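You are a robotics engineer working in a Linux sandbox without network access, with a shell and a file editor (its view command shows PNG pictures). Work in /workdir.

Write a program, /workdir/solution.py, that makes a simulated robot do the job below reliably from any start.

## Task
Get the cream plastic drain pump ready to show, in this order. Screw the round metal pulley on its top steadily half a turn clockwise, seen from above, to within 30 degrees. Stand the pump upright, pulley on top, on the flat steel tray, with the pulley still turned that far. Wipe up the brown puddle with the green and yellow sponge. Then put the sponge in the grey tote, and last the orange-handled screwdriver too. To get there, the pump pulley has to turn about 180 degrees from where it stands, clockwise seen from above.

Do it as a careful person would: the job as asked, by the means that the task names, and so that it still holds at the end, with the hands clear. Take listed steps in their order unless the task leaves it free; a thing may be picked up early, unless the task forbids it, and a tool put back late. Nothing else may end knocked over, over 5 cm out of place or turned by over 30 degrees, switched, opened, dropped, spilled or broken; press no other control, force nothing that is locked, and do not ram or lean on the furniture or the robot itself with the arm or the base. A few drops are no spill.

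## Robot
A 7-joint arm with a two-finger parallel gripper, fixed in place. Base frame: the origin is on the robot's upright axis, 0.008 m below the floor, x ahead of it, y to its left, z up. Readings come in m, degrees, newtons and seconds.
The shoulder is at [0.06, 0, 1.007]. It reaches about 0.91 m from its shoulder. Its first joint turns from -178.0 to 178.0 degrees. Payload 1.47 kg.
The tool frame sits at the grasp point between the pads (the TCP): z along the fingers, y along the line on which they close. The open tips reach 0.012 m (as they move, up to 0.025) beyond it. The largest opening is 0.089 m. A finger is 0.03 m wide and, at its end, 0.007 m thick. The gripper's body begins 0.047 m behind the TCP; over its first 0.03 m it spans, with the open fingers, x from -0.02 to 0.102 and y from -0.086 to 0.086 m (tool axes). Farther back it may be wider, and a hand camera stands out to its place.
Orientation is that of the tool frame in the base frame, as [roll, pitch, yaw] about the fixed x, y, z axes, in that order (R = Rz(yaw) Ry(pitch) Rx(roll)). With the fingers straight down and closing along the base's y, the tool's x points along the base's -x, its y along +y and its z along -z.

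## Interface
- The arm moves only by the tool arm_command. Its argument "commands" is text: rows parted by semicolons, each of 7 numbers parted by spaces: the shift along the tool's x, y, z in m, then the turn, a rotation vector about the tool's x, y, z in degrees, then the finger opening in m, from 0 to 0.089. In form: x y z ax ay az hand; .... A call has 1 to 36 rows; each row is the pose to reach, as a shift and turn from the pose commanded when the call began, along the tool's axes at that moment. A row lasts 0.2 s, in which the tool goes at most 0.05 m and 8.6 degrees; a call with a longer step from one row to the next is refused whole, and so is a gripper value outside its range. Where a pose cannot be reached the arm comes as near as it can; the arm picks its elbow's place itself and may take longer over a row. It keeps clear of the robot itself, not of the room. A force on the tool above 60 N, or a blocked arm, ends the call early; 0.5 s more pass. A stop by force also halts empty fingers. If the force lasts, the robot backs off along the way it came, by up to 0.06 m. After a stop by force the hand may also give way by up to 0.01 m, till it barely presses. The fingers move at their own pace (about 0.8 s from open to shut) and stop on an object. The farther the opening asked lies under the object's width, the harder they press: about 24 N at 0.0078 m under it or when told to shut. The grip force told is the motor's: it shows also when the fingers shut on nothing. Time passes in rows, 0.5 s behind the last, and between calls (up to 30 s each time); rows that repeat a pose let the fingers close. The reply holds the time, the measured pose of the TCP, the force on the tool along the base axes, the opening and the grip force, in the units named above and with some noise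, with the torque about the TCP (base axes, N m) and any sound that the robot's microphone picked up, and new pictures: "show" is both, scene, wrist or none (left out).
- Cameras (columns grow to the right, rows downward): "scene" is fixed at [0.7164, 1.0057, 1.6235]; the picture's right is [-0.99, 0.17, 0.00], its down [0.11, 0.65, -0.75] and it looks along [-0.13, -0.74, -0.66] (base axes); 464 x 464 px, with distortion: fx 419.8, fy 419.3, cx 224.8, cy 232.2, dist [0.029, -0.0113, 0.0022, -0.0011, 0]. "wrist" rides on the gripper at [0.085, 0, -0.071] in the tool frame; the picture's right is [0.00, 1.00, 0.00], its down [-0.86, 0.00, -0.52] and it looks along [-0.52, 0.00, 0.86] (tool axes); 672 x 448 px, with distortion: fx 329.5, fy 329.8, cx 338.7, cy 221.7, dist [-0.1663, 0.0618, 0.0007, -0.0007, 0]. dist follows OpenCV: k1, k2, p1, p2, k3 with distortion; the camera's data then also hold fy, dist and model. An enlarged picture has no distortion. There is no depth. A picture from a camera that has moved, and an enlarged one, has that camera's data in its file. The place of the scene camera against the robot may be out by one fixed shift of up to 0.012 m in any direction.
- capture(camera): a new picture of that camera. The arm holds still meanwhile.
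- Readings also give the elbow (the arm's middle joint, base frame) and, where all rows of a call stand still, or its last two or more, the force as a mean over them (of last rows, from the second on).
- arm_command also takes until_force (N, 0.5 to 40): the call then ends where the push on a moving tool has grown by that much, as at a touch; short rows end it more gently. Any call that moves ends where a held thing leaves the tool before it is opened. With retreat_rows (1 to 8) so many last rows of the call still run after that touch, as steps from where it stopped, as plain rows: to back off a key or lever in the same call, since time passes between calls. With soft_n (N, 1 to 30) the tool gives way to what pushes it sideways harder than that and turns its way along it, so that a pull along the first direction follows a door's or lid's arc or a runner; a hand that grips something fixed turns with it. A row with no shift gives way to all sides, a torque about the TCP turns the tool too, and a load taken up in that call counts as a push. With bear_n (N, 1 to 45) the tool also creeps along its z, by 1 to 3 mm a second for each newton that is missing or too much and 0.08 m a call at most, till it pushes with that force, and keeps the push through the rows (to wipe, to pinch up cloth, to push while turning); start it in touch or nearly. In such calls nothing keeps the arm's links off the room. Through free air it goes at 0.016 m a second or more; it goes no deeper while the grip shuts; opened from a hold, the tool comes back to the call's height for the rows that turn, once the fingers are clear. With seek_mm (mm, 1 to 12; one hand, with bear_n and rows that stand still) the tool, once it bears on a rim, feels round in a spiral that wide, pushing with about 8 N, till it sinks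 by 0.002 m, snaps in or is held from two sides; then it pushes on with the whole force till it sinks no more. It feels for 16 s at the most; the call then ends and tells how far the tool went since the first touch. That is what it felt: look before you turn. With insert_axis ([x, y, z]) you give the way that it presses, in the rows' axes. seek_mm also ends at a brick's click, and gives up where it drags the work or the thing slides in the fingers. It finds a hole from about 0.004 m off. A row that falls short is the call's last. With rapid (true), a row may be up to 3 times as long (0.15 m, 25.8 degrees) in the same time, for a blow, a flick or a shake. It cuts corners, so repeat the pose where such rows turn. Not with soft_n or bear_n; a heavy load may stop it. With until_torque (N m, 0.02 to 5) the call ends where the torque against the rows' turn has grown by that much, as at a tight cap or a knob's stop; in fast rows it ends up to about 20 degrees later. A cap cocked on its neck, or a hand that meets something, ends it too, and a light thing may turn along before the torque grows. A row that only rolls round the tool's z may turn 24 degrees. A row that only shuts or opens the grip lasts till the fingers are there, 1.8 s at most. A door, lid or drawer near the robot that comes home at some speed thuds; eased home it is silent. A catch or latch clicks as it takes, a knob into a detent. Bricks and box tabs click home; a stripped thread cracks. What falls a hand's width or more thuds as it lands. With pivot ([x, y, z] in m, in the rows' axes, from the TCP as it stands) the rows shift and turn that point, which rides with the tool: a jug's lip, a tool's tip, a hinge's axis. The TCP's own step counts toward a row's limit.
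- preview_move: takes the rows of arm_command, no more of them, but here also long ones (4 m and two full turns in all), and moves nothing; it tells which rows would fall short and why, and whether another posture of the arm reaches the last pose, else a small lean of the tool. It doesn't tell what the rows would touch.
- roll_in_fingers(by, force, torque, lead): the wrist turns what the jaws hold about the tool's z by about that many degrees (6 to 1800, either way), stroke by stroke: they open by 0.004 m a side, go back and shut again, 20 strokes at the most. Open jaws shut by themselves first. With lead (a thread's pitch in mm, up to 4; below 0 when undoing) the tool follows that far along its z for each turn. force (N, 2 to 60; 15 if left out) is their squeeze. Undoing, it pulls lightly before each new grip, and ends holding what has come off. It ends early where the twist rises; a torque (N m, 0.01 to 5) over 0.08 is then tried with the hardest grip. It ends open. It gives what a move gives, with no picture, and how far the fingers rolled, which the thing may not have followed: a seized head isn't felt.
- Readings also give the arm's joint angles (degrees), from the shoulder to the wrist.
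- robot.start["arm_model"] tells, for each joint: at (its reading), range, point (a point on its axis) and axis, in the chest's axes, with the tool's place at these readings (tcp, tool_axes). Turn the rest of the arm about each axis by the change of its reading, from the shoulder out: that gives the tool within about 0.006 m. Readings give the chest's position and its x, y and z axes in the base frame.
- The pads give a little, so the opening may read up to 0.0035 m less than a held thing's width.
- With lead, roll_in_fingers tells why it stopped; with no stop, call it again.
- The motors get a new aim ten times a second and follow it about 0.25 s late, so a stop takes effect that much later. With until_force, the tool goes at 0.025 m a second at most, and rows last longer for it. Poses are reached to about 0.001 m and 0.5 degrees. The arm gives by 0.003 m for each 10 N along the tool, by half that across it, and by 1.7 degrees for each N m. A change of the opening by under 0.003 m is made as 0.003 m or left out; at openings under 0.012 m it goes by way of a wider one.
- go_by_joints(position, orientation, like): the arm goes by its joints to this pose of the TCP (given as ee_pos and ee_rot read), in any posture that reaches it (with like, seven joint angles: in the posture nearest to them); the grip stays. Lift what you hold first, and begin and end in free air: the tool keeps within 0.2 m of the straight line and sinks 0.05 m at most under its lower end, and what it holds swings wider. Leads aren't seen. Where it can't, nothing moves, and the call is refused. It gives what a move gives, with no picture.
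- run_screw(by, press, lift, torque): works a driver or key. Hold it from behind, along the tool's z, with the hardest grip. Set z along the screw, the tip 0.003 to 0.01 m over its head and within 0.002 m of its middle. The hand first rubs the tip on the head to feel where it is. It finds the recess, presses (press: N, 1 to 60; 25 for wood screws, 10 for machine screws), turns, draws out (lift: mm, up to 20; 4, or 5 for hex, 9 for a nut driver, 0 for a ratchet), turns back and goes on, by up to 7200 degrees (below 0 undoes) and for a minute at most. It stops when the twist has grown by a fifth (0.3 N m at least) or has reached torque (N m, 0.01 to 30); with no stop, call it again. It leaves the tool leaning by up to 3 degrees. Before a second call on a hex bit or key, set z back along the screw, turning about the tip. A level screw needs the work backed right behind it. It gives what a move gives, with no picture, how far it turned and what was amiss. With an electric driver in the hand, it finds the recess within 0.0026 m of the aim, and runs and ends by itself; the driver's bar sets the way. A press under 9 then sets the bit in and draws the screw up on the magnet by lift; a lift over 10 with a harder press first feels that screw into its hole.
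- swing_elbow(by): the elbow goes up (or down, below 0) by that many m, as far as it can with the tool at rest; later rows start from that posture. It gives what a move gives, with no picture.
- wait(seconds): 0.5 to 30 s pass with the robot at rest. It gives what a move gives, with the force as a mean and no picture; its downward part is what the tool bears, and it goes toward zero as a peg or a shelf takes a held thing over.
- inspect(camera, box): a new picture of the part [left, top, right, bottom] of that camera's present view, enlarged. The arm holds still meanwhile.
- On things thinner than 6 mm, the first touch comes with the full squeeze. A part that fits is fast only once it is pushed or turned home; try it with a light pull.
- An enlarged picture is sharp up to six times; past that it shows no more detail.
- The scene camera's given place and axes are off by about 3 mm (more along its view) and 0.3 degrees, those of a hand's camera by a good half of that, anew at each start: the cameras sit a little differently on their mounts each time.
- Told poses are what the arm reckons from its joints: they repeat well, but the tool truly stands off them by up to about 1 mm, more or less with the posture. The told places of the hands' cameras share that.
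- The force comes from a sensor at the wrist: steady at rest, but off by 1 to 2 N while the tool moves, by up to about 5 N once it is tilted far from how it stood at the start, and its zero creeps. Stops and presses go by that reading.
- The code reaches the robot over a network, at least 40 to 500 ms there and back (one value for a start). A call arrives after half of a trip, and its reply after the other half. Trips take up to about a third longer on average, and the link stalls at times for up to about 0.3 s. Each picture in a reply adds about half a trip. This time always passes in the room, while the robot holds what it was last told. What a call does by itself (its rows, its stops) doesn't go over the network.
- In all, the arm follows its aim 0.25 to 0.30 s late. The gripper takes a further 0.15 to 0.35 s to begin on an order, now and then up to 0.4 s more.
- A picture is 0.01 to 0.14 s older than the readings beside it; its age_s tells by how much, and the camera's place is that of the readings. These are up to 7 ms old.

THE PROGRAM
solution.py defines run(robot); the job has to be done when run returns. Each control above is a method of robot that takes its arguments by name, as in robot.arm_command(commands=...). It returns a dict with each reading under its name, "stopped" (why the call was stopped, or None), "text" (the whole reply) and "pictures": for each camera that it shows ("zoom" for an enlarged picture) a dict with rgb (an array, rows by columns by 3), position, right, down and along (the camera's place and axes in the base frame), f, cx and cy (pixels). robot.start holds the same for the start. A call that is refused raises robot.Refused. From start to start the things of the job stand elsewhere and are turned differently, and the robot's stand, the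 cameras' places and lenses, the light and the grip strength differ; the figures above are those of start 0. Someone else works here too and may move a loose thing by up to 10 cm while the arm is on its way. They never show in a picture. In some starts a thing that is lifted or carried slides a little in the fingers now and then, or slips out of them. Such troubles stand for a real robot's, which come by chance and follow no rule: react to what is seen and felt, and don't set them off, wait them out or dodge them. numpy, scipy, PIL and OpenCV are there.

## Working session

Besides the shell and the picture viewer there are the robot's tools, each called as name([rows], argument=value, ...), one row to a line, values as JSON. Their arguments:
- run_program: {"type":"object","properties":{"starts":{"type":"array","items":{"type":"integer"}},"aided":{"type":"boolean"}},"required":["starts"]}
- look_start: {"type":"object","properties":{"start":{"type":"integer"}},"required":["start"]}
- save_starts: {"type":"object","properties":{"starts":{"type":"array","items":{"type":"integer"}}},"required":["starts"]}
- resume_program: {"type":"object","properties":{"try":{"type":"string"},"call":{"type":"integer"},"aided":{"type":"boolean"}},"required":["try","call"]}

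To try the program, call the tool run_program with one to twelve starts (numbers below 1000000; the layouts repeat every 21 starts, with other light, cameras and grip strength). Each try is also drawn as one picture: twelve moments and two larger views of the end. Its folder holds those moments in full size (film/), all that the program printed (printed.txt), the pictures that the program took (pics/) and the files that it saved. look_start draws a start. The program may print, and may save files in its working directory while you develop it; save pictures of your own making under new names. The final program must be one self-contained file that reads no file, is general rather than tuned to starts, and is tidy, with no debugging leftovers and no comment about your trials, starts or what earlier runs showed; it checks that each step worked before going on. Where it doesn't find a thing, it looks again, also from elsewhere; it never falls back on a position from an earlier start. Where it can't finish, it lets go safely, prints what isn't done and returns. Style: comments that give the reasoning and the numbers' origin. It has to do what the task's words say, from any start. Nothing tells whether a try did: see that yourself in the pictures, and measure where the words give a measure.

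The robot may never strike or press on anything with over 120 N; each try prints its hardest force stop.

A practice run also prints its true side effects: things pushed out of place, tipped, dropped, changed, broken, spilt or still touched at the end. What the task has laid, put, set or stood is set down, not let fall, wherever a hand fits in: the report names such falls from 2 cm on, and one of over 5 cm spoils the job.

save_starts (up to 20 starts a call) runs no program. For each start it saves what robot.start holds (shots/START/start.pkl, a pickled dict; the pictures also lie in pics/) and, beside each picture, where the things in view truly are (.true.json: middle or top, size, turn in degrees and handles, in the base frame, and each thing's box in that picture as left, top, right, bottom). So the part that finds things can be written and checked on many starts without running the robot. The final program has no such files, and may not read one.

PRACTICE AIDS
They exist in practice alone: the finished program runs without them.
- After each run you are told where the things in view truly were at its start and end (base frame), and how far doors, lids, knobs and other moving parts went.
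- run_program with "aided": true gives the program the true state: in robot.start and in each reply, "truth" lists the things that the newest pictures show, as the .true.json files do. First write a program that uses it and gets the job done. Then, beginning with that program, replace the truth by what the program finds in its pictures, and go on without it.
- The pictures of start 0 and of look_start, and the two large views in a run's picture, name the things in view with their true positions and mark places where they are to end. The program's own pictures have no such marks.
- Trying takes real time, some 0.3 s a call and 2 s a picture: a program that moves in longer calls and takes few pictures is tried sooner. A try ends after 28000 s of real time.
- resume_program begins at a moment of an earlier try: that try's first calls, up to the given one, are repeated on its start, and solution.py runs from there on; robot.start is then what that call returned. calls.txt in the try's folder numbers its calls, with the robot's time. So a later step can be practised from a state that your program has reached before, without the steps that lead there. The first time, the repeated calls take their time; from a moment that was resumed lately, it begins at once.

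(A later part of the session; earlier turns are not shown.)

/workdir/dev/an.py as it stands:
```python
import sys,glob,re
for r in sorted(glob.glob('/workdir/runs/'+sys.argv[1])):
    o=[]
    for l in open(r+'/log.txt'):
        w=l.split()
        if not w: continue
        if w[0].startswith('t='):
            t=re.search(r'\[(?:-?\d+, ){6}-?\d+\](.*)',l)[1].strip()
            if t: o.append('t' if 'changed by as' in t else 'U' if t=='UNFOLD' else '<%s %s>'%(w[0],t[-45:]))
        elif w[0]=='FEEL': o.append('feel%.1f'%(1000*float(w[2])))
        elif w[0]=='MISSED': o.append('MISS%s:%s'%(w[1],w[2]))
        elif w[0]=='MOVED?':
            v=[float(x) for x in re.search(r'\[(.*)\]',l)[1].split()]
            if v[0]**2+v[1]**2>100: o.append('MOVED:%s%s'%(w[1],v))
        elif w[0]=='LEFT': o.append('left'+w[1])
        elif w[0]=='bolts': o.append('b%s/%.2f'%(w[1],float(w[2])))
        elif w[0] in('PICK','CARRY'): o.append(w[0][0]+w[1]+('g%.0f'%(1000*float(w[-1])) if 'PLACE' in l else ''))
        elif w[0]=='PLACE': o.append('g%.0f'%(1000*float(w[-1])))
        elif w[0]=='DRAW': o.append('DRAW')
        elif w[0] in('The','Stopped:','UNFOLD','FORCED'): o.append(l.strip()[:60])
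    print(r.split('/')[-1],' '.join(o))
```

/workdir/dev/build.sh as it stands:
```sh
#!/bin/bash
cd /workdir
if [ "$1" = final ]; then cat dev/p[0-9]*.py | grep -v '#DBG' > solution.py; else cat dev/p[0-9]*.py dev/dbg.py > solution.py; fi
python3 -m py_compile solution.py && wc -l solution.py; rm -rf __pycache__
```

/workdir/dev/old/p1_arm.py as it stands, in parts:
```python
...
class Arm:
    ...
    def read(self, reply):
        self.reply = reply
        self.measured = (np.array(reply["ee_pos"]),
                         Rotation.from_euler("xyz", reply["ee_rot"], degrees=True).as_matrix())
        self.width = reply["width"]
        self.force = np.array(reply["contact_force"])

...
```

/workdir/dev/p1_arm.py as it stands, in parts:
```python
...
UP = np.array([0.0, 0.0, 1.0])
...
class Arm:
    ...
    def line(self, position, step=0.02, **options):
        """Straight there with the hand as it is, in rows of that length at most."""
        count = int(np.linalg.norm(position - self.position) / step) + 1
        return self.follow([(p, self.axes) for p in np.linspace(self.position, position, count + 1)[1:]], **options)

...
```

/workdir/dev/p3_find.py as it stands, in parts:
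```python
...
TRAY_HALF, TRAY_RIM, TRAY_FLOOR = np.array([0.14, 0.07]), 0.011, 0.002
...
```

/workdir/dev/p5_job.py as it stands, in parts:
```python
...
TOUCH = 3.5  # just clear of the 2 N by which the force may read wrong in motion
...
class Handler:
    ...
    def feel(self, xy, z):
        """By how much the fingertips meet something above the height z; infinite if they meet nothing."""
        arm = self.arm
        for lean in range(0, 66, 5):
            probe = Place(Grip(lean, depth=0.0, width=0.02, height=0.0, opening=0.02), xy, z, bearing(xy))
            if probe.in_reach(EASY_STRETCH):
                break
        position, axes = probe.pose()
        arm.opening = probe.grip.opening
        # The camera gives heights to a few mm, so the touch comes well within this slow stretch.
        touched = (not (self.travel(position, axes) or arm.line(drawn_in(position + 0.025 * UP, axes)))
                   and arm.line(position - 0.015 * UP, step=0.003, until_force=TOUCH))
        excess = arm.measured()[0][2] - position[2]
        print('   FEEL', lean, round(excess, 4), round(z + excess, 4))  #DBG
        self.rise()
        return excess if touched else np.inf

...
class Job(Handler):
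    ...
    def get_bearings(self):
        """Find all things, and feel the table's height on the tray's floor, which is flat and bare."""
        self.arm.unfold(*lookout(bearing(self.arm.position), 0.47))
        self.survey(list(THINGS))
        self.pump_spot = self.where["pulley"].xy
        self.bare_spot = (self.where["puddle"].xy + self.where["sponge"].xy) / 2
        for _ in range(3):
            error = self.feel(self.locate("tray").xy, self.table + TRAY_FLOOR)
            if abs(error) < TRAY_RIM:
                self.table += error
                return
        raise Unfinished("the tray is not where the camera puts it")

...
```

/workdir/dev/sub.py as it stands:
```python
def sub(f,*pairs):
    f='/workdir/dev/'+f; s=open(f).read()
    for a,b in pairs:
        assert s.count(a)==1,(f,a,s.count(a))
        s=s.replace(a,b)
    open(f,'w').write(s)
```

run_program(starts=[81,80,61,57,52,54])

```text
start 81: the program ran to its end; ended at 418 s after 222 calls; force stops 0; side effects: none; picture: runs/018_start81/film.png
truly, at the start (base frame, m): pump pulley middle [0.765, -0.463, 0.884], turned to 0.0 degrees (shut 0.0, open 360.0); drain pump middle [0.784, -0.461, 0.814], turned 49.0 degrees; steel tray inside top [0.54, -0.378, 0.761], turned 122.0 degrees; sponge middle [0.652, -0.135, 0.776]; cross screwdriver middle [0.927, 0.024, 0.775], turned -84.0 degrees
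truly, at the end (base frame, m): pump pulley middle [0.539, -0.376, 0.886], turned to -174.3 degrees (shut 0.0, open 360.0); drain pump middle [0.558, -0.377, 0.816], turned 39.0 degrees; sponge middle [0.393, -0.756, 0.78]; sale box top [0.468, -0.756, 0.763], turned 139.0 degrees; cross screwdriver middle [0.506, -0.761, 0.779], turned -51.0 degrees; steel tray middle [0.54, -0.378, 0.765], turned 122.0 degrees
truly, parts that move: pump pulley turns from 0 (shut) to 360 (open) degrees: 0 at the start, -174.6 to 0.1 on the way, -174.3 at the end; seventy-five cent push bar slides from 0 (shut) to 58 (open) mm: -0 at the start, -0 to -0 on the way, -0 at the end; fifty cent push bar slides from 0 (shut) to 58 (open) mm: -0 at the start, -0 to -0 on the way, -0 at the end; caster stem turns from 0 (shut) to 360 (open) degrees: -0 at the start, -0 to -0 on the way, -0 at the end; caster wheel turns from 0 (shut) to 360 (open) degrees: -0 at the start, -0 to -0 on the way, 0 at the end; caster stem turns from 0 (shut) to 360 (open) degrees: -0 at the start, -0 to -0 on the way, -0 at the end; caster wheel turns from 0 (shut) to 360 (open) degrees: -0 at the start, -0 to -0 on the way, -0 at the end; caster wheel turns from 0 (shut) to 360 (open) degrees: 0 at the start, 0 to 0 on the way, 0 at the end
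The screwdriver has slipped out of the fingers.

start 80: the program ran to its end; ended at 394 s after 199 calls; force stops 0; side effects: none; picture: runs/018_start80/film.png
truly, at the start (base frame, m): pump pulley middle [0.563, 0.665, 0.883], turned to 0.0 degrees (shut 0.0, open 360.0); drain pump middle [0.563, 0.684, 0.813], turned 130.0 degrees; steel tray inside top [0.439, 0.454, 0.76], turned -120.0 degrees; sponge middle [0.248, 0.625, 0.775]; sale box top [0.744, 0.271, 0.762], turned -136.0 degrees; cross screwdriver middle [0.151, 0.829, 0.774], turned -154.0 degrees
truly, at the end (base frame, m): pump pulley middle [0.438, 0.454, 0.885], turned to -174.9 degrees (shut 0.0, open 360.0); drain pump middle [0.439, 0.473, 0.815], turned 127.0 degrees; sponge middle [0.799, 0.34, 0.779]; sale box top [0.744, 0.271, 0.762], turned -136.0 degrees; cross screwdriver middle [0.687, 0.212, 0.778], turned 134.0 degrees; steel tray middle [0.439, 0.454, 0.764], turned -120.0 degrees; sale box middle [0.744, 0.271, 0.818], turned -136.0 degrees
truly, parts that move: pump pulley turns from 0 (shut) to 360 (open) degrees: 0 at the start, -177.1 to 0.1 on the way, -174.9 at the end; seventy-five cent push bar slides from 0 (shut) to 58 (open) mm: -0 at the start, -0 to -0 on the way, -0 at the end; fifty cent push bar slides from 0 (shut) to 58 (open) mm: -0 at the start, -0 to -0 on the way, -0 at the end; caster stem turns from 0 (shut) to 360 (open) degrees: -0 at the start, -0 to -0 on the way, -0 at the end; caster stem turns from 0 (shut) to 360 (open) degrees: 0 at the start, 0 to 0 on the way, 0 at the end; caster wheel turns from 0 (shut) to 360 (open) degrees: 0 at the start, 0 to 0 on the way, 0 at the end; caster wheel turns from 0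 (shut) to 360 (open) degrees: -0 at the start, -0 to -0 on the way, -0 at the end; caster stem turns from 0 (shut) to 360 (open) degrees: 0 at the start, 0 to 0 on the way, 0 at the end

start 61: the program ran to its end; ended at 378 s after 173 calls; force stops 0; side effects: none; picture: runs/018_start61/film.png
truly, at the start (base frame, m): pump pulley middle [0.813, 0.301, 0.894], turned to 0.0 degrees (shut 0.0, open 360.0); drain pump middle [0.823, 0.316, 0.824], turned 97.0 degrees; steel tray inside top [0.628, 0.182, 0.771], turned 171.0 degrees; sponge middle [0.51, 0.505, 0.786]; sale box top [0.83, -0.185, 0.773], turned 179.0 degrees; cross screwdriver middle [0.506, 0.704, 0.785], turned -135.0 degrees; steel tray middle [0.628, 0.182, 0.775], turned 171.0 degrees
truly, at the end (base frame, m): pump pulley middle [0.628, 0.181, 0.896], turned to -175.9 degrees (shut 0.0, open 360.0); drain pump middle [0.639, 0.196, 0.826], turned 94.0 degrees; sponge middle [0.775, -0.238, 0.79]; sale box top [0.83, -0.185, 0.774], turned 179.0 degrees; cross screwdriver middle [0.852, -0.192, 0.789], turned 135.0 degrees; steel tray middle [0.628, 0.182, 0.775], turned 171.0 degrees
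truly, parts that move: pump pulley turns from 0 (shut) to 360 (open) degrees: 0 at the start, -175.9 to 0.1 on the way, -175.9 at the end; fifty cent push bar slides from 0 (shut) to 58 (open) mm: -0 at the start, -0 to -0 on the way, -0 at the end; seventy-five cent push bar slides from 0 (shut) to 58 (open) mm: -0 at the start, -0 to -0 on the way, -0 at the end; caster stem turns from 0 (shut) to 360 (open) degrees: 0 at the start, 0 to 0 on the way, 0 at the end; caster stem turns from 0 (shut) to 360 (open) degrees: -0 at the start, -0 to -0 on the way, -0 at the end; caster wheel turns from 0 (shut) to 360 (open) degrees: 0 at the start, 0 to 0 on the way, 0 at the end; caster wheel turns from 0 (shut) to 360 (open) degrees: 0 at the start, 0 to 0 on the way, 0 at the end; caster stem turns from 0 (shut) to 360 (open) degrees: 0 at the start, 0 to 0 on the way, 0 at the end

start 57: the program ran to its end; ended at 386 s after 165 calls; force stops 0; side effects: none; picture: runs/018_start57/film.png
truly, at the start (base frame, m): pump pulley middle [0.886, 0.09, 0.882], turned to 0.0 degrees (shut 0.0, open 360.0); drain pump middle [0.899, 0.103, 0.813], turned 86.0 degrees; steel tray inside top [0.658, 0.009, 0.76], turned 176.0 degrees; sponge middle [0.646, 0.269, 0.774]; sale box top [0.826, -0.323, 0.762], turned 176.0 degrees; cross screwdriver middle [0.662, 0.484, 0.773], turned 50.0 degrees
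truly, at the end (base frame, m): pump pulley middle [0.66, 0.011, 0.884], turned to -170.6 degrees (shut 0.0, open 360.0); drain pump middle [0.675, 0.023, 0.815], turned 77.0 degrees; sponge middle [0.772, -0.375, 0.778]; sale box top [0.826, -0.323, 0.762], turned 176.0 degrees; cross screwdriver middle [0.881, -0.317, 0.777], turned -23.0 degrees; steel tray middle [0.658, 0.009, 0.763], turned 176.0 degrees
truly, parts that move: pump pulley turns from 0 (shut) to 360 (open) degrees: 0 at the start, -170.8 to 0.1 on the way, -170.6 at the end; fifty cent push bar slides from 0 (shut) to 58 (open) mm: -0 at the start, -0 to -0 on the way, -0 at the end; seventy-five cent push bar slides from 0 (shut) to 58 (open) mm: -0 at the start, -0 to -0 on the way, -0 at the end; caster stem turns from 0 (shut) to 360 (open) degrees: -0 at the start, -0 to -0 on the way, -0 at the end; caster wheel turns from 0 (shut) to 360 (open) degrees: -0 at the start, -0 to -0 on the way, -0 at the end; caster stem turns from 0 (shut) to 360 (open) degrees: -0 at the start, -0 to -0 on the way, -0 at the end; caster wheel turns from 0 (shut) to 360 (open) degrees: -0 at the start, -0 to -0 on the way, -0 at the end; caster wheel turns from 0 (shut) to 360 (open) degrees: 0 at the start, 0 to 0 on the way, 0 at the end

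start 52: the program ran to its end; ended at 338 s after 163 calls; force stops 0; side effects: none; picture: runs/018_start52/film.png
truly, at the start (base frame, m): pump pulley middle [0.857, 0.05, 0.878], turned to 0.0 degrees (shut 0.0, open 360.0); drain pump middle [0.869, 0.064, 0.808], turned 88.0 degrees; steel tray inside top [0.632, -0.039, 0.755], turned 178.0 degrees; sponge middle [0.573, 0.198, 0.77]; sale box top [0.713, -0.442, 0.757], turned -93.0 degrees; cross screwdriver middle [0.65, 0.469, 0.769], turned 130.0 degrees
truly, at the end (base frame, m): pump pulley middle [0.633, -0.038, 0.88], turned to -175.0 degrees (shut 0.0, open 360.0); drain pump middle [0.646, -0.025, 0.81], turned 83.0 degrees; sponge middle [0.692, -0.51, 0.774]; sale box top [0.713, -0.442, 0.757], turned -93.0 degrees; cross screwdriver middle [0.718, -0.396, 0.773], turned -42.0 degrees; steel tray middle [0.632, -0.039, 0.759], turned 178.0 degrees
truly, parts that move: pump pulley turns from 0 (shut) to 360 (open) degrees: 0 at the start, -175 to 0 on the way, -175 at the end; fifty cent push bar slides from 0 (shut) to 58 (open) mm: -0 at the start, -0 to -0 on the way, -0 at the end; seventy-five cent push bar slides from 0 (shut) to 58 (open) mm: -0 at the start, -0 to -0 on the way, -0 at the end; caster stem turns from 0 (shut) to 360 (open) degrees: 0 at the start, 0 to 0 on the way, 0 at the end; caster stem turns from 0 (shut) to 360 (open) degrees: -0 at the start, -0 to -0 on the way, -0 at the end; caster stem turns from 0 (shut) to 360 (open) degrees: 0 at the start, 0 to 0 on the way, -0 at the end

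start 54: the program ran to its end; ended at 379 s after 163 calls; force stops 0; side effects: none; picture: runs/018_start54/film.png
truly, at the start (base frame, m): pump pulley middle [0.842, 0.099, 0.889], turned to 0.0 degrees (shut 0.0, open 360.0); drain pump middle [0.854, 0.114, 0.82], turned 91.0 degrees; steel tray inside top [0.622, -0.001, 0.767], turned -179.0 degrees; sponge middle [0.566, 0.276, 0.781]; sale box top [0.663, -0.44, 0.769], turned 95.0 degrees; cross screwdriver middle [0.59, 0.468, 0.78], turned -66.0 degrees
truly, at the end (base frame, m): pump pulley middle [0.624, 0.0, 0.891], turned to -173.2 degrees (shut 0.0, open 360.0); drain pump middle [0.637, 0.013, 0.822], turned 84.0 degrees; sponge middle [0.686, -0.53, 0.785]; cross screwdriver middle [0.645, -0.371, 0.784], turned 130.0 degrees; steel tray middle [0.623, -0.001, 0.77], turned -179.0 degrees
truly, parts that move: pump pulley turns from 0 (shut) to 360 (open) degrees: 0 at the start, -173.2 to 0 on the way, -173.2 at the end; fifty cent push bar slides from 0 (shut) to 58 (open) mm: -0 at the start, -0 to -0 on the way, -0 at the end; seventy-five cent push bar slides from 0 (shut) to 58 (open) mm: -0 at the start, -0 to -0 on the way, -0 at the end; caster stem turns from 0 (shut) to 360 (open) degrees: 0 at the start, 0 to 0 on the way, 0 at the end; caster stem turns from 0 (shut) to 360 (open) degrees: 0 at the start, 0 to 0 on the way, 0 at the end; caster stem turns from 0 (shut) to 360 (open) degrees: -0 at the start, -0 to -0 on the way, -0 at the end
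```

```bash
cd /workdir; python3 dev/an.py '018_*'; grep -hE 'DRAW' runs/018_*/log.txt | cut -c1-130;  sed -n '/DRAW/,$p' runs/018_start81/log.txt | sed 's/ T \[[^]]*\]//' | cut -c1-170 | grep -vE 'w 0.088' | sed -n '9,42p'
```

```text
018_start52 U t feel-3.3 b-7/0.96 C25 t t feel-1.1 b0/0.94 P30 t left0 g27 t P0g38 t
018_start54 U t feel-0.4 b-7/0.96 C25 t MISS#21:tray t feel-0.9 b0/0.95 P30 t left0 g33 t P5g36 t
018_start57 U t feel2.5 b-8/0.94 C35 t t feel-1.1 b-1/0.90 P30 t left0 g21 t P30g26 t
018_start61 U t feel-7.2 b-5/0.96 C30 t t feel-1.3 b2/0.91 P30 t left0 g24 t P50g11 t
018_start80 U t feel-2.3 b-2/0.98 C35 t t feel-1.2 b0/0.95 P30 t left0 g29 t DRAW t P45g24 t
018_start81 U t feel-0.2 b-9/0.95 C35 t t feel-0.9 b-1/0.91 P30 t left0 g21 t DRAW <t=293.3 ng left the tool; the commanded pose is now t> The screwdriver has slipped out of the fingers. DRAW P30g20 t
   DRAW 0.032 40 25 0.005273903687391158 55.80186318870949 Found(xy=array([0.2055876 , 0.82776882]), yaw=220.30887134923478, score
   DRAW 0.032 0 40 -0.00034471194874805927 92.58899460685558 Found(xy=array([0.86929579, 0.01096138]), yaw=302.4562372764188, scor
   DRAW 0.032 0 30 0.003490275488149094 77.8757313497286 Found(xy=array([ 0.85273378, -0.00670813]), yaw=300.6999337306395, score=
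   t=289.9 [0.904  0.0752 0.7945] err [ 0.2 -0.  -0.4] 0.3 F [-0.6, 0.0, 0.8] w 0.0363 0.1 [20, 79, -36, 43, 51, 27, 73] 
   t=291.2 [0.904  0.0754 0.7947] err [ 0.2  0.2 -0.2] 0.4 F [-0.4, 0.3, 0.4] w 0.0317 27.9 [20, 79, -36, 43, 51, 27, 73] 
   t=293.3 [0.8684 0.0207 0.7997] err [ 0.6 -0.4 -0.2] 0.2 F [-0.2, -0.2, 0.3] w 0.0 23.2 [10, 64, -19, 60, 64, 31, 24] stopped in row 7: the held thing left the tool; th
The screwdriver has slipped out of the fingers.
   t=294.7 [0.868  0.0204 0.8   ] err [ 0.2 -0.7  0.1] 0.2 F [-0.4, -0.2, 0.2] w 0.0367 0.1 [10, 64, -19, 60, 64, 31, 23] 
   t=296.3 [0.8562 0.0156 0.8142] err [ 0.  -0.1 -1. ] 0.2 F [-0.4, 0.1, 0.2] w 0.0367 0.0 [10, 60, -18, 66, 65, 30, 21] 
   t=297.7 [0.8564 0.0157 0.8151] err [ 0.2 -0.  -0.1] 0.2 F [-0.3, 0.0, 0.1] w 0.0581 0.1 [10, 60, -18, 66, 64, 30, 21] 
   t=299.3 [0.8419 0.0084 0.8592] err [ 0.3 -0.6 -0.1] 0.2 F [-0.2, -0.3, 0.4] w 0.0581 0.2 [12, 52, -20, 72, 63, 32, 22] 
   t=301.3 [0.842  0.0085 0.9599] err [ 0.4 -0.5  0.1] 0.2 F [-0.3, -0.2, 0.4] w 0.0581 0.0 [13, 45, -25, 70, 54, 40, 32] 
   FOUND #44 tote ([0.4686, -0.7525], 139, 0.56, '') true None None
   FOUND #46 screwdriver ([0.8972, 0.0541], 288, 0.63, '') true None None
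   FOUND #48 screwdriver ([0.8977, 0.0523], 286, 0.65, '') true None None
   DRAW 0.032 0 30 0.003490275488149094 77.8757313497286 Found(xy=array([ 0.85273378, -0.00670813]), yaw=300.6999337306395, score=1.0, points=None, half=None)
   MOVED? screwdriver [0. 3.] 0.77
   t=333.9 [0.8878 0.049  0.7983] err [ 0.2 -0.5  0.6] 0.2 F [-0.4, -0.1, 0.4] w 0.0581 0.0 [11, 78, -29, 35, 45, 44, 61] 
   t=335.1 [0.8878 0.0492 0.798 ] err [ 0.2 -0.3  0.3] 0.2 F [-0.5, -0.2, 0.0] w 0.0508 0.1 [11, 78, -29, 34, 44, 44, 61] 
   t=336.0 [0.8878 0.0492 0.7969] err [ 0.2 -0.3  0.4] 0.2 F [-0.6, -0.3, 0.3] w 0.0508 0.1 [11, 78, -29, 34, 44, 44, 61] 
   t=337.2 [0.8878 0.0492 0.797 ] err [ 0.2 -0.3  0.5] 0.2 F [-0.3, -0.3, 0.3] w 0.044 0.0 [11, 78, -29, 34, 44, 44, 61] 
   t=338.0 [0.8878 0.0492 0.7947] err [ 0.2 -0.3 -0.6] 0.2 F [-0.1, -0.2, 0.3] w 0.044 0.1 [11, 78, -29, 34, 44, 44, 61] 
   t=339.2 [0.8878 0.0492 0.7948] err [ 0.2 -0.3 -0.5] 0.2 F [-0.1, -0.3, 0.3] w 0.0367 0.0 [11, 78, -29, 34, 44, 44, 61] 
   t=340.0 [0.8878 0.0493 0.7935] err [ 0.2 -0.2 -0.5] 0.2 F [-0.2, -0.2, 0.2] w 0.0367 0.1 [11, 79, -29, 34, 44, 44, 61] 
   t=341.2 [0.8881 0.0496 0.7942] err [0.5 0.1 0.2] 0.1 F [0.7, 0.6, 1.4] w 0.0343 28.2 [11, 79, -29, 34, 44, 44, 61] 
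   t=343.5 [ 0.843 -0.012  0.799] err [-0.7  0.1 -0. ] 0.2 F [-0.6, 0.1, -0.2] w 0.0343 27.9 [8, 63, -22, 59, 53, 43, 26] 
   t=344.7 [ 0.8435 -0.0127  0.7942] err [-0.2 -0.6  0.2] 0.4 F [0.2, 0.0, -0.2] w 0.0343 27.6 [7, 64, -21, 59, 53, 43, 26] 
   t=346.1 [ 0.8434 -0.0127  0.7942] err [-0.3 -0.6  0.2] 0.3 F [-0.3, -0.2, 0.2] w 0.0363 0.0 [7, 64, -21, 59, 53, 43, 26] 
   t=347.5 [ 0.8351 -0.0174  0.8112] err [ 0.  -0.2 -0.2] 0.3 F [-0.3, 0.0, 0.3] w 0.0363 0.1 [8, 60, -22, 63, 53, 43, 25] 
   t=348.7 [ 0.8352 -0.0174  0.8112] err [ 0.1 -0.2 -0.2] 0.3 F [-0.1, -0.3, 0.1] w 0.0576 0.0 [8, 60, -22, 63, 53, 43, 25] 
   t=350.3 [ 0.8237 -0.0238  0.8576] err [-0.6 -0.2 -0.4] 0.4 F [-0.2, 0.0, -0.2] w 0.0576 0.1 [9, 53, -23, 68, 51, 45, 26] 
   t=352.1 [ 0.8239 -0.0247  0.9599] err [-0.4 -1.1  0.1] 0.3 F [-0.3, 0.2, 0.0] w 0.0576 0.0 [8, 48, -26, 61, 45, 56, 34] 
   FOUND #51 tote ([0.4687, -0.7525], 139, 0.56, '') true None None
   FOUND #53 screwdriver ([0.8526, -0.0057], 303, 0.61, '') true None None
   PICK 30 5 0.012543148383282281 56.11951410660424 PLACE [ 0.47762004 -0.71927997] 8.365916768693666 0.020095517796318612
   MOVED? screwdriver [0. 0.] 0.89
   t=381.4 [ 0.8478 -0.001   0.7914] err [ 0.   0.1 -0.5] 0.2 F [-0.2, -0.2, -0.1] w 0.0583 0.1 [22, 76, -44, 44, 20, 50, 62] 
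```

```bash
cd /workdir && python3 - <<'E'
exec(open('dev/sub.py').read())
sub('p5_job.py',
("            if abs(error) < TRAY_RIM:\n","            if error < TRAY_RIM:  # else the fingers have met something other than its floor, or nothing\n"),
("arm.line(position - 0.015 * UP, step=0.003, until_force=TOUCH))","arm.line(position - 0.02 * UP, step=0.003, until_force=TOUCH))"))
E
python3 dev/t6.py '018_start61' | tail -3; dev/build.sh
```

```text
1462 solution.pyTraceback (most recent call last):
  File "/workdir/dev/t6.py", line 26, in <module>
    o=[x for x in out if x[2] and x[0]<.08]+[min([x for x in out if not x[2]])]
                                             ~~~^^^^^^^^^^^^^^^^^^^^^^^^^^^^^^
ValueError: min() iterable argument is empty
```

run_program(starts=[102,123,101,82,83,67,76,77,74,69,79,70])

```text
start 102: the program ran to its end; ended at 365 s after 196 calls; force stops 0; side effects: none; picture: runs/019_start102/film.png
truly, at the start (base frame, m): pump pulley middle [0.765, -0.463, 0.884], turned to 0.0 degrees (shut 0.0, open 360.0); drain pump middle [0.784, -0.461, 0.814], turned 49.0 degrees; steel tray inside top [0.54, -0.378, 0.761], turned 122.0 degrees; sponge middle [0.652, -0.135, 0.776]; sale box top [0.468, -0.756, 0.763], turned 139.0 degrees; cross screwdriver middle [0.927, 0.024, 0.775], turned -84.0 degrees
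truly, at the end (base frame, m): pump pulley middle [0.541, -0.379, 0.886], turned to -172.1 degrees (shut 0.0, open 360.0); drain pump middle [0.56, -0.378, 0.816], turned 41.0 degrees; sponge middle [0.389, -0.757, 0.78]; sale box top [0.468, -0.756, 0.763], turned 139.0 degrees; cross screwdriver middle [0.493, -0.784, 0.779], turned -64.0 degrees; steel tray middle [0.54, -0.378, 0.765], turned 122.0 degrees
truly, parts that move: pump pulley turns from 0 (shut) to 360 (open) degrees: 0 at the start, -172.3 to 0.1 on the way, -172.1 at the end; seventy-five cent push bar slides from 0 (shut) to 58 (open) mm: -0 at the start, -0 to -0 on the way, -0 at the end; fifty cent push bar slides from 0 (shut) to 58 (open) mm: -0 at the start, -0 to -0 on the way, -0 at the end; caster stem turns from 0 (shut) to 360 (open) degrees: -0 at the start, -0 to -0 on the way, -0 at the end; caster wheel turns from 0 (shut) to 360 (open) degrees: -0 at the start, -0 to -0 on the way, 0 at the end; caster stem turns from 0 (shut) to 360 (open) degrees: -0 at the start, -0 to -0 on the way, -0 at the end; caster wheel turns from 0 (shut) to 360 (open) degrees: -0 at the start, -0 to -0 on the way, -0 at the end; caster wheel turns from 0 (shut) to 360 (open) degrees: 0 at the start, 0 to 0 on the way, 0 at the end

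start 123: the program ran to its end; ended at 431 s after 211 calls; force stops 0; side effects: none; picture: runs/019_start123/film.png
truly, at the start (base frame, m): pump pulley middle [0.765, -0.463, 0.884], turned to 0.0 degrees (shut 0.0, open 360.0); drain pump middle [0.784, -0.461, 0.814], turned 49.0 degrees; steel tray inside top [0.54, -0.378, 0.761], turned 122.0 degrees; sponge middle [0.652, -0.135, 0.776]; sale box top [0.468, -0.756, 0.763], turned 139.0 degrees; cross screwdriver middle [0.927, 0.024, 0.775], turned -84.0 degrees
truly, at the end (base frame, m): pump pulley middle [0.538, -0.38, 0.886], turned to -180.5 degrees (shut 0.0, open 360.0); drain pump middle [0.557, -0.378, 0.816], turned 46.0 degrees; sponge middle [0.389, -0.764, 0.78]; sale box top [0.468, -0.756, 0.763], turned 139.0 degrees; cross screwdriver middle [0.512, -0.714, 0.779], turned -21.0 degrees; steel tray middle [0.54, -0.379, 0.765], turned 122.0 degrees
truly, parts that move: pump pulley turns from 0 (shut) to 360 (open) degrees: 0 at the start, -180.5 to 0 on the way, -180.5 at the end; seventy-five cent push bar slides from 0 (shut) to 58 (open) mm: -0 at the start, -0 to -0 on the way, -0 at the end; fifty cent push bar slides from 0 (shut) to 58 (open) mm: -0 at the start, -0 to -0 on the way, -0 at the end; caster stem turns from 0 (shut) to 360 (open) degrees: -0 at the start, -0 to -0 on the way, -0 at the end; caster wheel turns from 0 (shut) to 360 (open) degrees: -0 at the start, -0 to -0 on the way, 0 at the end; caster stem turns from 0 (shut) to 360 (open) degrees: -0 at the start, -0 to -0 on the way, -0 at the end; caster wheel turns from 0 (shut) to 360 (open) degrees: -0 at the start, -0 to -0 on the way, -0 at the end; caster wheel turns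 from 0 (shut) to 360 (open) degrees: 0 at the start, 0 to 0 on the way, 0 at the end

start 101: the program ran to its end; ended at 382 s after 191 calls; force stops 0; side effects: none; picture: runs/019_start101/film.png
truly, at the start (base frame, m): pump pulley middle [0.563, 0.665, 0.883], turned to 0.0 degrees (shut 0.0, open 360.0); drain pump middle [0.563, 0.684, 0.813], turned 130.0 degrees; steel tray inside top [0.439, 0.454, 0.76], turned -120.0 degrees; sponge middle [0.248, 0.625, 0.775]; sale box top [0.744, 0.271, 0.762], turned -136.0 degrees; cross screwdriver middle [0.151, 0.829, 0.774], turned -154.0 degrees
truly, at the end (base frame, m): pump pulley middle [0.441, 0.453, 0.885], turned to -177.1 degrees (shut 0.0, open 360.0); drain pump middle [0.443, 0.471, 0.815], turned 125.0 degrees; sponge middle [0.807, 0.35, 0.779]; sale box top [0.744, 0.271, 0.762], turned -136.0 degrees; cross screwdriver middle [0.687, 0.219, 0.778], turned 140.0 degrees; steel tray middle [0.439, 0.455, 0.764], turned -120.0 degrees; sale box middle [0.744, 0.271, 0.818], turned -136.0 degrees
truly, parts that move: pump pulley turns from 0 (shut) to 360 (open) degrees: 0 at the start, -177.2 to 0 on the way, -177.1 at the end; seventy-five cent push bar slides from 0 (shut) to 58 (open) mm: -0 at the start, -0 to -0 on the way, -0 at the end; fifty cent push bar slides from 0 (shut) to 58 (open) mm: -0 at the start, -0 to -0 on the way, -0 at the end; caster stem turns from 0 (shut) to 360 (open) degrees: -0 at the start, -0 to -0 on the way, -0 at the end; caster stem turns from 0 (shut) to 360 (open) degrees: -0 at the start, -0 to -0 on the way, -0 at the end; caster stem turns from 0 (shut) to 360 (open) degrees: 0 at the start, 0 to 0 on the way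, 0 at the end; caster wheel turns from 0 (shut) to 360 (open) degrees: 0 at the start, 0 to 0 on the way, 0 at the end; caster wheel turns from 0 (shut) to 360 (open) degrees: -0 at the start, -0 to -0 on the way, -0 at the end

start 82: the program ran to its end; ended at 369 s after 173 calls; force stops 0; side effects: none; picture: runs/019_start82/film.png
truly, at the start (base frame, m): pump pulley middle [0.813, 0.301, 0.894], turned to 0.0 degrees (shut 0.0, open 360.0); drain pump middle [0.823, 0.316, 0.824], turned 97.0 degrees; steel tray inside top [0.628, 0.182, 0.771], turned 171.0 degrees; sponge middle [0.51, 0.505, 0.786]; sale box top [0.83, -0.185, 0.773], turned 179.0 degrees; cross screwdriver middle [0.506, 0.704, 0.785], turned -135.0 degrees
truly, at the end (base frame, m): pump pulley middle [0.629, 0.18, 0.896], turned to -171.4 degrees (shut 0.0, open 360.0); drain pump middle [0.641, 0.194, 0.826], turned 89.0 degrees; sponge middle [0.794, -0.13, 0.79]; sale box top [0.83, -0.185, 0.774], turned 179.0 degrees; cross screwdriver middle [0.736, -0.196, 0.789], turned 94.0 degrees; steel tray middle [0.628, 0.182, 0.775], turned 171.0 degrees
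truly, parts that move: pump pulley turns from 0 (shut) to 360 (open) degrees: 0 at the start, -171.8 to 0.1 on the way, -171.4 at the end; fifty cent push bar slides from 0 (shut) to 58 (open) mm: -0 at the start, -0 to -0 on the way, -0 at the end; seventy-five cent push bar slides from 0 (shut) to 58 (open) mm: -0 at the start, -0 to -0 on the way, -0 at the end; caster stem turns from 0 (shut) to 360 (open) degrees: -0 at the start, -0 to -0 on the way, -0 at the end; caster stem turns from 0 (shut) to 360 (open) degrees: 0 at the start, 0 to 0 on the way, 0 at the end; caster stem turns from 0 (shut) to 360 (open) degrees: -0 at the start, -0 to -0 on the way, -0 at the end; caster wheel turns from 0 (shut) to 360 (open) degrees: -0 at the start, -0 to -0 on the way, -0 at the end; caster wheel turns from 0 (shut) to 360 (open) degrees: 0 at the start, 0 to 0 on the way, 0 at the end

start 83: the program ran to its end; ended at 364 s after 165 calls; force stops 0; side effects: none; picture: runs/019_start83/film.png
truly, at the start (base frame, m): pump pulley middle [0.866, 0.212, 0.882], turned to 0.0 degrees (shut 0.0, open 360.0); drain pump middle [0.877, 0.227, 0.813], turned 94.0 degrees; steel tray inside top [0.651, 0.101, 0.76], turned -176.0 degrees; sponge middle [0.57, 0.473, 0.774]; cross screwdriver middle [0.617, 0.683, 0.773], turned 38.0 degrees
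truly, at the end (base frame, m): pump pulley middle [0.654, 0.101, 0.884], turned to -171.3 degrees (shut 0.0, open 360.0); drain pump middle [0.667, 0.115, 0.815], turned 86.0 degrees; sponge middle [0.798, -0.249, 0.778]; sale box top [0.862, -0.205, 0.762], turned -176.0 degrees; cross screwdriver middle [0.931, -0.221, 0.777], turned -22.0 degrees; steel tray middle [0.651, 0.101, 0.763], turned -176.0 degrees
truly, parts that move: pump pulley turns from 0 (shut) to 360 (open) degrees: 0 at the start, -171.3 to 0.1 on the way, -171.3 at the end; fifty cent push bar slides from 0 (shut) to 58 (open) mm: -0 at the start, -0 to -0 on the way, -0 at the end; seventy-five cent push bar slides from 0 (shut) to 58 (open) mm: -0 at the start, -0 to -0 on the way, -0 at the end; caster stem turns from 0 (shut) to 360 (open) degrees: -0 at the start, -0 to -0 on the way, -0 at the end; caster stem turns from 0 (shut) to 360 (open) degrees: 0 at the start, 0 to 0 on the way, 0 at the end; caster stem turns from 0 (shut) to 360 (open) degrees: -0 at the start, -0 to -0 on the way, -0 at the end; caster wheel turns from 0 (shut) to 360 (open) degrees: -0 at the start, -0 to -0 on the way, -0 at the end; caster wheel turns from 0 (shut) to 360 (open) degrees: -0 at the start, -0 to -0 on the way, -0 at the end

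start 67: the program ran to its end; ended at 361 s after 165 calls; force stops 0; side effects: none; picture: runs/019_start67/film.png
truly, at the start (base frame, m): pump pulley middle [0.599, 0.63, 0.883], turned to 0.0 degrees (shut 0.0, open 360.0); drain pump middle [0.599, 0.649, 0.813], turned 130.0 degrees; steel tray inside top [0.47, 0.423, 0.76], turned 34.0 degrees; sponge middle [0.29, 0.581, 0.775]; sale box top [0.84, 0.29, 0.762], turned -140.0 degrees; cross screwdriver middle [0.132, 0.791, 0.774], turned -99.0 degrees; steel tray middle [0.47, 0.423, 0.764], turned 34.0 degrees
truly, at the end (base frame, m): pump pulley middle [0.472, 0.424, 0.885], turned to -172.5 degrees (shut 0.0, open 360.0); drain pump middle [0.475, 0.442, 0.815], turned 121.0 degrees; sponge middle [0.84, 0.219, 0.779]; sale box top [0.841, 0.29, 0.762], turned -140.0 degrees; cross screwdriver middle [0.796, 0.302, 0.778], turned -160.0 degrees; steel tray middle [0.471, 0.424, 0.764], turned 34.0 degrees
truly, parts that move: pump pulley turns from 0 (shut) to 360 (open) degrees: 0 at the start, -172.6 to 0 on the way, -172.5 at the end; seventy-five cent push bar slides from 0 (shut) to 58 (open) mm: -0 at the start, -0 to -0 on the way, -0 at the end; fifty cent push bar slides from 0 (shut) to 58 (open) mm: -0 at the start, -0 to -0 on the way, -0 at the end; caster stem turns from 0 (shut) to 360 (open) degrees: -0 at the start, -0 to -0 on the way, -0 at the end; caster stem turns from 0 (shut) to 360 (open) degrees: 0 at the start, 0 to 0 on the way, 0 at the end; caster stem turns from 0 (shut) to 360 (open) degrees: -0 at the start, -0 to -0 on the way, -0 at the end; caster wheel turns from 0 (shut) to 360 (open) degrees: -0 at the start, -0 to -0 on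 the way, -0 at the end; caster wheel turns from 0 (shut) to 360 (open) degrees: 0 at the start, 0 to 0 on the way, 0 at the end

start 76: the program ran to its end; ended at 317 s after 163 calls; force stops 0; side effects: none; picture: runs/019_start76/film.png
truly, at the start (base frame, m): pump pulley middle [0.701, -0.523, 0.875], turned to 0.0 degrees (shut 0.0, open 360.0); drain pump middle [0.719, -0.523, 0.805], turned 42.0 degrees; steel tray inside top [0.481, -0.422, 0.752], turned 132.0 degrees; sponge middle [0.676, -0.201, 0.766]; sale box top [0.273, -0.77, 0.754], turned 119.0 degrees; cross screwdriver middle [0.846, -0.094, 0.765], turned -151.0 degrees
truly, at the end (base frame, m): pump pulley middle [0.485, -0.421, 0.877], turned to -170.7 degrees (shut 0.0, open 360.0); drain pump middle [0.503, -0.423, 0.807], turned 33.0 degrees; sponge middle [0.302, -0.703, 0.77]; sale box top [0.273, -0.77, 0.754], turned 119.0 degrees; cross screwdriver middle [0.22, -0.731, 0.769], turned 85.0 degrees; steel tray middle [0.481, -0.422, 0.756], turned 132.0 degrees
truly, parts that move: pump pulley turns from 0 (shut) to 360 (open) degrees: 0 at the start, -170.8 to 0 on the way, -170.7 at the end; fifty cent push bar slides from 0 (shut) to 58 (open) mm: -0 at the start, -0 to -0 on the way, -0 at the end; seventy-five cent push bar slides from 0 (shut) to 58 (open) mm: -0 at the start, -0 to -0 on the way, -0 at the end; caster stem turns from 0 (shut) to 360 (open) degrees: -0 at the start, -0 to -0 on the way, -0 at the end; caster stem turns from 0 (shut) to 360 (open) degrees: 0 at the start, 0 to 0 on the way, 0 at the end; caster stem turns from 0 (shut) to 360 (open) degrees: -0 at the start, -0 to -0 on the way, -0 at the end; caster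 wheel turns from 0 (shut) to 360 (open) degrees: -0 at the start, -0 to -0 on the way, -0 at the end; caster wheel turns from 0 (shut) to 360 (open) degrees: 0 at the start, 0 to 0 on the way, 0 at the end

start 77: the program ran to its end; ended at 374 s after 176 calls; force stops 0; side effects: none; picture: runs/019_start77/film.png
truly, at the start (base frame, m): pump pulley middle [0.557, 0.682, 0.886], turned to 0.0 degrees (shut 0.0, open 360.0); drain pump middle [0.553, 0.7, 0.817], turned 142.0 degrees; steel tray inside top [0.494, 0.448, 0.764], turned -128.0 degrees; sponge middle [0.295, 0.568, 0.778]; cross screwdriver middle [0.091, 0.777, 0.777], turned 41.0 degrees
truly, at the end (base frame, m): pump pulley middle [0.493, 0.45, 0.888], turned to -173.4 degrees (shut 0.0, open 360.0); drain pump middle [0.491, 0.469, 0.819], turned 135.0 degrees; sponge middle [0.822, 0.317, 0.782]; sale box top [0.862, 0.398, 0.766], turned -128.0 degrees; cross screwdriver middle [0.855, 0.415, 0.779], turned 32.0 degrees; steel tray middle [0.494, 0.448, 0.767], turned -128.0 degrees
truly, parts that move: pump pulley turns from 0 (shut) to 360 (open) degrees: 0 at the start, -173.4 to 0.1 on the way, -173.4 at the end; fifty cent push bar slides from 0 (shut) to 58 (open) mm: -0 at the start, -0 to -0 on the way, -0 at the end; seventy-five cent push bar slides from 0 (shut) to 58 (open) mm: -0 at the start, -0 to -0 on the way, -0 at the end; caster stem turns from 0 (shut) to 360 (open) degrees: -0 at the start, -0 to -0 on the way, -0 at the end; caster wheel turns from 0 (shut) to 360 (open) degrees: -0 at the start, -0 to -0 on the way, -0 at the end; caster wheel turns from 0 (shut) to 360 (open) degrees: 0 at the start, 0 to 0 on the way, 0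 at the end; caster stem turns from 0 (shut) to 360 (open) degrees: -0 at the start, -0 to -0 on the way, -0 at the end; caster stem turns from 0 (shut) to 360 (open) degrees: 0 at the start, 0 to 0 on the way, 0 at the end

start 74: the program ran to its end; ended at 356 s after 163 calls; force stops 0; side effects: none; picture: runs/019_start74/film.png
truly, at the start (base frame, m): pump pulley middle [0.678, -0.538, 0.881], turned to 0.0 degrees (shut 0.0, open 360.0); drain pump middle [0.696, -0.535, 0.811], turned 48.0 degrees; steel tray inside top [0.449, -0.461, 0.758], turned 138.0 degrees; sponge middle [0.702, -0.167, 0.773]; sale box top [0.376, -0.826, 0.76], turned 138.0 degrees; cross screwdriver middle [0.764, -0.093, 0.772], turned -28.0 degrees
truly, at the end (base frame, m): pump pulley middle [0.451, -0.461, 0.883], turned to -173.4 degrees (shut 0.0, open 360.0); drain pump middle [0.47, -0.46, 0.813], turned 41.0 degrees; sponge middle [0.306, -0.791, 0.777]; sale box top [0.376, -0.826, 0.76], turned 138.0 degrees; cross screwdriver middle [0.412, -0.823, 0.776], turned -59.0 degrees; steel tray middle [0.449, -0.461, 0.762], turned 138.0 degrees
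truly, parts that move: pump pulley turns from 0 (shut) to 360 (open) degrees: 0 at the start, -173.4 to 0 on the way, -173.4 at the end; fifty cent push bar slides from 0 (shut) to 58 (open) mm: -0 at the start, -0 to -0 on the way, -0 at the end; seventy-five cent push bar slides from 0 (shut) to 58 (open) mm: -0 at the start, -0 to -0 on the way, -0 at the end; caster stem turns from 0 (shut) to 360 (open) degrees: -0 at the start, -0 to -0 on the way, -0 at the end; caster stem turns from 0 (shut) to 360 (open) degrees: 0 at the start, 0 to 0 on the way, 0 at the end; caster stem turns from 0 (shut) to 360 (open) degrees: -0 at the start, -0 to -0 on the way, -0 at the end; caster wheel turns from 0 (shut) to 360 (open) degrees: -0 at the start, -0 to -0 on the way, -0 at the end; caster wheel turns from 0 (shut) to 360 (open) degrees: 0 at the start, 0 to 0 on the way, 0 at the end

start 69: the program ran to its end; ended at 426 s after 204 calls; force stops 0; side effects: none; picture: runs/019_start69/film.png
truly, at the start (base frame, m): pump pulley middle [0.862, 0.144, 0.876], turned to 0.0 degrees (shut 0.0, open 360.0); drain pump middle [0.873, 0.159, 0.807], turned 94.0 degrees; steel tray inside top [0.603, 0.02, 0.754], turned 7.0 degrees; sponge middle [0.601, 0.261, 0.768]; cross screwdriver middle [0.659, 0.532, 0.767], turned -32.0 degrees
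truly, at the end (base frame, m): pump pulley middle [0.603, 0.018, 0.878], turned to -179.3 degrees (shut 0.0, open 360.0); drain pump middle [0.617, 0.031, 0.809], turned 83.0 degrees; sponge middle [0.776, -0.418, 0.772]; sale box top [0.843, -0.386, 0.756], turned -179.0 degrees; cross screwdriver middle [0.875, -0.363, 0.771], turned -8.0 degrees; steel tray middle [0.603, 0.02, 0.757], turned 7.0 degrees
truly, parts that move: pump pulley turns from 0 (shut) to 360 (open) degrees: 0 at the start, -179.5 to 0 on the way, -179.3 at the end; seventy-five cent push bar slides from 0 (shut) to 58 (open) mm: -0 at the start, -0 to -0 on the way, -0 at the end; fifty cent push bar slides from 0 (shut) to 58 (open) mm: -0 at the start, -0 to -0 on the way, -0 at the end; caster stem turns from 0 (shut) to 360 (open) degrees: -0 at the start, -0 to -0 on the way, -0 at the end; caster stem turns from 0 (shut) to 360 (open) degrees: 0 at the start, 0 to 0 on the way, 0 at the end; caster stem turns from 0 (shut) to 360 (open) degrees: -0 at the start, -0 to -0 on the way, -0 at the end; caster wheel turns from 0 (shut) to 360 (open) degrees: -0 at the start, -0 to -0 on the way, -0 at the end; caster wheel turns from 0 (shut) to 360 (open) degrees: -0 at the start, -0 to -0 on the way, -0 at the end

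start 79: the program ran to its end; ended at 315 s after 165 calls; force stops 0; side effects: none; picture: runs/019_start79/film.png
truly, at the start (base frame, m): pump pulley middle [0.839, 0.225, 0.877], turned to 0.0 degrees (shut 0.0, open 360.0); drain pump middle [0.849, 0.24, 0.808], turned 97.0 degrees; steel tray inside top [0.658, 0.154, 0.755], turned 8.0 degrees; sponge middle [0.532, 0.338, 0.769]; sale box top [0.877, -0.249, 0.757], turned -78.0 degrees; cross screwdriver middle [0.542, 0.502, 0.768], turned -131.0 degrees
truly, at the end (base frame, m): pump pulley middle [0.659, 0.156, 0.879], turned to -169.2 degrees (shut 0.0, open 360.0); drain pump middle [0.672, 0.17, 0.81], turned 86.0 degrees; sponge middle [0.879, -0.169, 0.773]; sale box top [0.877, -0.249, 0.757], turned -78.0 degrees; cross screwdriver middle [0.818, -0.214, 0.772], turned 134.0 degrees; steel tray middle [0.658, 0.154, 0.758], turned 8.0 degrees; shaft sleeve bag middle [0.874, 0.337, 0.764], turned 97.0 degrees
truly, parts that move: pump pulley turns from 0 (shut) to 360 (open) degrees: 0 at the start, -169.4 to 0.1 on the way, -169.2 at the end; seventy-five cent push bar slides from 0 (shut) to 58 (open) mm: -0 at the start, -0 to -0 on the way, -0 at the end; fifty cent push bar slides from 0 (shut) to 58 (open) mm: -0 at the start, -0 to -0 on the way, -0 at the end; caster stem turns from 0 (shut) to 360 (open) degrees: -0 at the start, -0 to -0 on the way, -0 at the end; caster stem turns from 0 (shut) to 360 (open) degrees: 0 at the start, 0 to 0 on the way, 0 at the end; caster wheel turns from 0 (shut) to 360 (open) degrees: 0 at the start, 0 to 0 on the way, 0 at the end; caster wheel turns from 0 (shut) to 360 (open) degrees: -0 at the start, -0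 to -0 on the way, -0 at the end; caster stem turns from 0 (shut) to 360 (open) degrees: 0 at the start, 0 to 0 on the way, 0 at the end

start 70: the program ran to its end; ended at 487 s after 215 calls; force stops 0; side effects: none; picture: runs/019_start70/film.png
truly, at the start (base frame, m): pump pulley middle [0.549, 0.637, 0.878], turned to 0.0 degrees (shut 0.0, open 360.0); drain pump middle [0.548, 0.656, 0.809], turned 133.0 degrees; steel tray inside top [0.469, 0.457, 0.756], turned 37.0 degrees; sponge middle [0.255, 0.573, 0.77]; sale box top [0.836, 0.262, 0.758], turned 47.0 degrees; cross screwdriver middle [0.128, 0.806, 0.769], turned 27.0 degrees
truly, at the end (base frame, m): pump pulley middle [0.471, 0.456, 0.88], turned to -173.0 degrees (shut 0.0, open 360.0); drain pump middle [0.472, 0.475, 0.811], turned 126.0 degrees; sponge middle [0.824, 0.179, 0.774]; sale box top [0.836, 0.262, 0.758], turned 47.0 degrees; cross screwdriver middle [0.898, 0.285, 0.765], turned 8.0 degrees; steel tray middle [0.469, 0.457, 0.759], turned 37.0 degrees; shaft sleeve bag middle [0.512, 0.749, 0.765], turned 133.0 degrees
truly, parts that move: pump pulley turns from 0 (shut) to 360 (open) degrees: 0 at the start, -173 to 0.1 on the way, -173 at the end; seventy-five cent push bar slides from 0 (shut) to 58 (open) mm: -0 at the start, -0 to -0 on the way, -0 at the end; fifty cent push bar slides from 0 (shut) to 58 (open) mm: -0 at the start, -0 to -0 on the way, -0 at the end; caster stem turns from 0 (shut) to 360 (open) degrees: 0 at the start, 0 to 0 on the way, 0 at the end; caster stem turns from 0 (shut) to 360 (open) degrees: -0 at the start, -0 to -0 on the way, -0 at the end; caster wheel turns from 0 (shut) to 360 (open) degrees: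 -0 at the start, -0 to -0 on the way, -0 at the end; caster stem turns from 0 (shut) to 360 (open) degrees: -0 at the start, -0 to -0 on the way, -0 at the end; caster wheel turns from 0 (shut) to 360 (open) degrees: -0 at the start, -0 to -0 on the way, -0 at the end
```

```bash
cd /workdir; python3 dev/an.py '019_*'
```

```text
019_start101 U t feel0.8 b-6/0.93 C35 t t feel-1.3 b2/0.94 P30 t left0 g29 t DRAW P40g30 t
019_start102 U t feel5.1 b-9/0.94 C40 t t feel-1.0 b0/0.89 P30 t left0 g21 t DRAW P35g21 t
019_start123 U t feel0.2 b-5/0.96 C40 t t feel-0.9 b1/0.88 P30 t left0 g21 t DRAW P30g25 P30g25 t
019_start67 U t feel1.4 b-8/0.97 C35 t t feel-0.9 b0/0.91 P30 t left0 g21 t P35g22 t
019_start69 U t feel-2.4 b-11/0.95 b-1/0.98 C30 t t feel-0.8 b-1/0.89 P30 t left0 g11 t DRAW P35g11 t
019_start70 U t feel-2.4 b-8/0.91 C25 t t feel-1.1 b1/0.84 P30 t left0 g25 t P30g29 DRAW P30g29 t
019_start74 U t feel2.6 b-7/0.98 C30 t t feel-1.1 b1/0.97 P30 t left0 g10 t P35g9 t
019_start76 U t feel0.9 b-9/0.90 C35 t t feel-1.1 b-1/0.92 P30 t left0 g24 t P35g27 t
019_start77 U t feel2.1 b-7/0.97 C40 t MISS#21:tray t feel-1.3 b0/0.95 P30 t left0 g-3 t P35g19 <t=293.5 blocked (arm near the robot's body); the comm> P35g19 t
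019_start79 U t feel-1.5 b-10/0.93 C30 t t feel-0.9 b1/0.96 P30 t left0 g11 t P35g11 t
019_start82 U t feel-0.3 b-8/0.97 C30 t t feel-1.0 b1/0.92 P30 t left0 g25 t P50g8 t
019_start83 U t feel-4.0 b-7/0.96 C35 t t feel-1.0 b0/0.97 P30 t left0 g23 t P35g23 t
```

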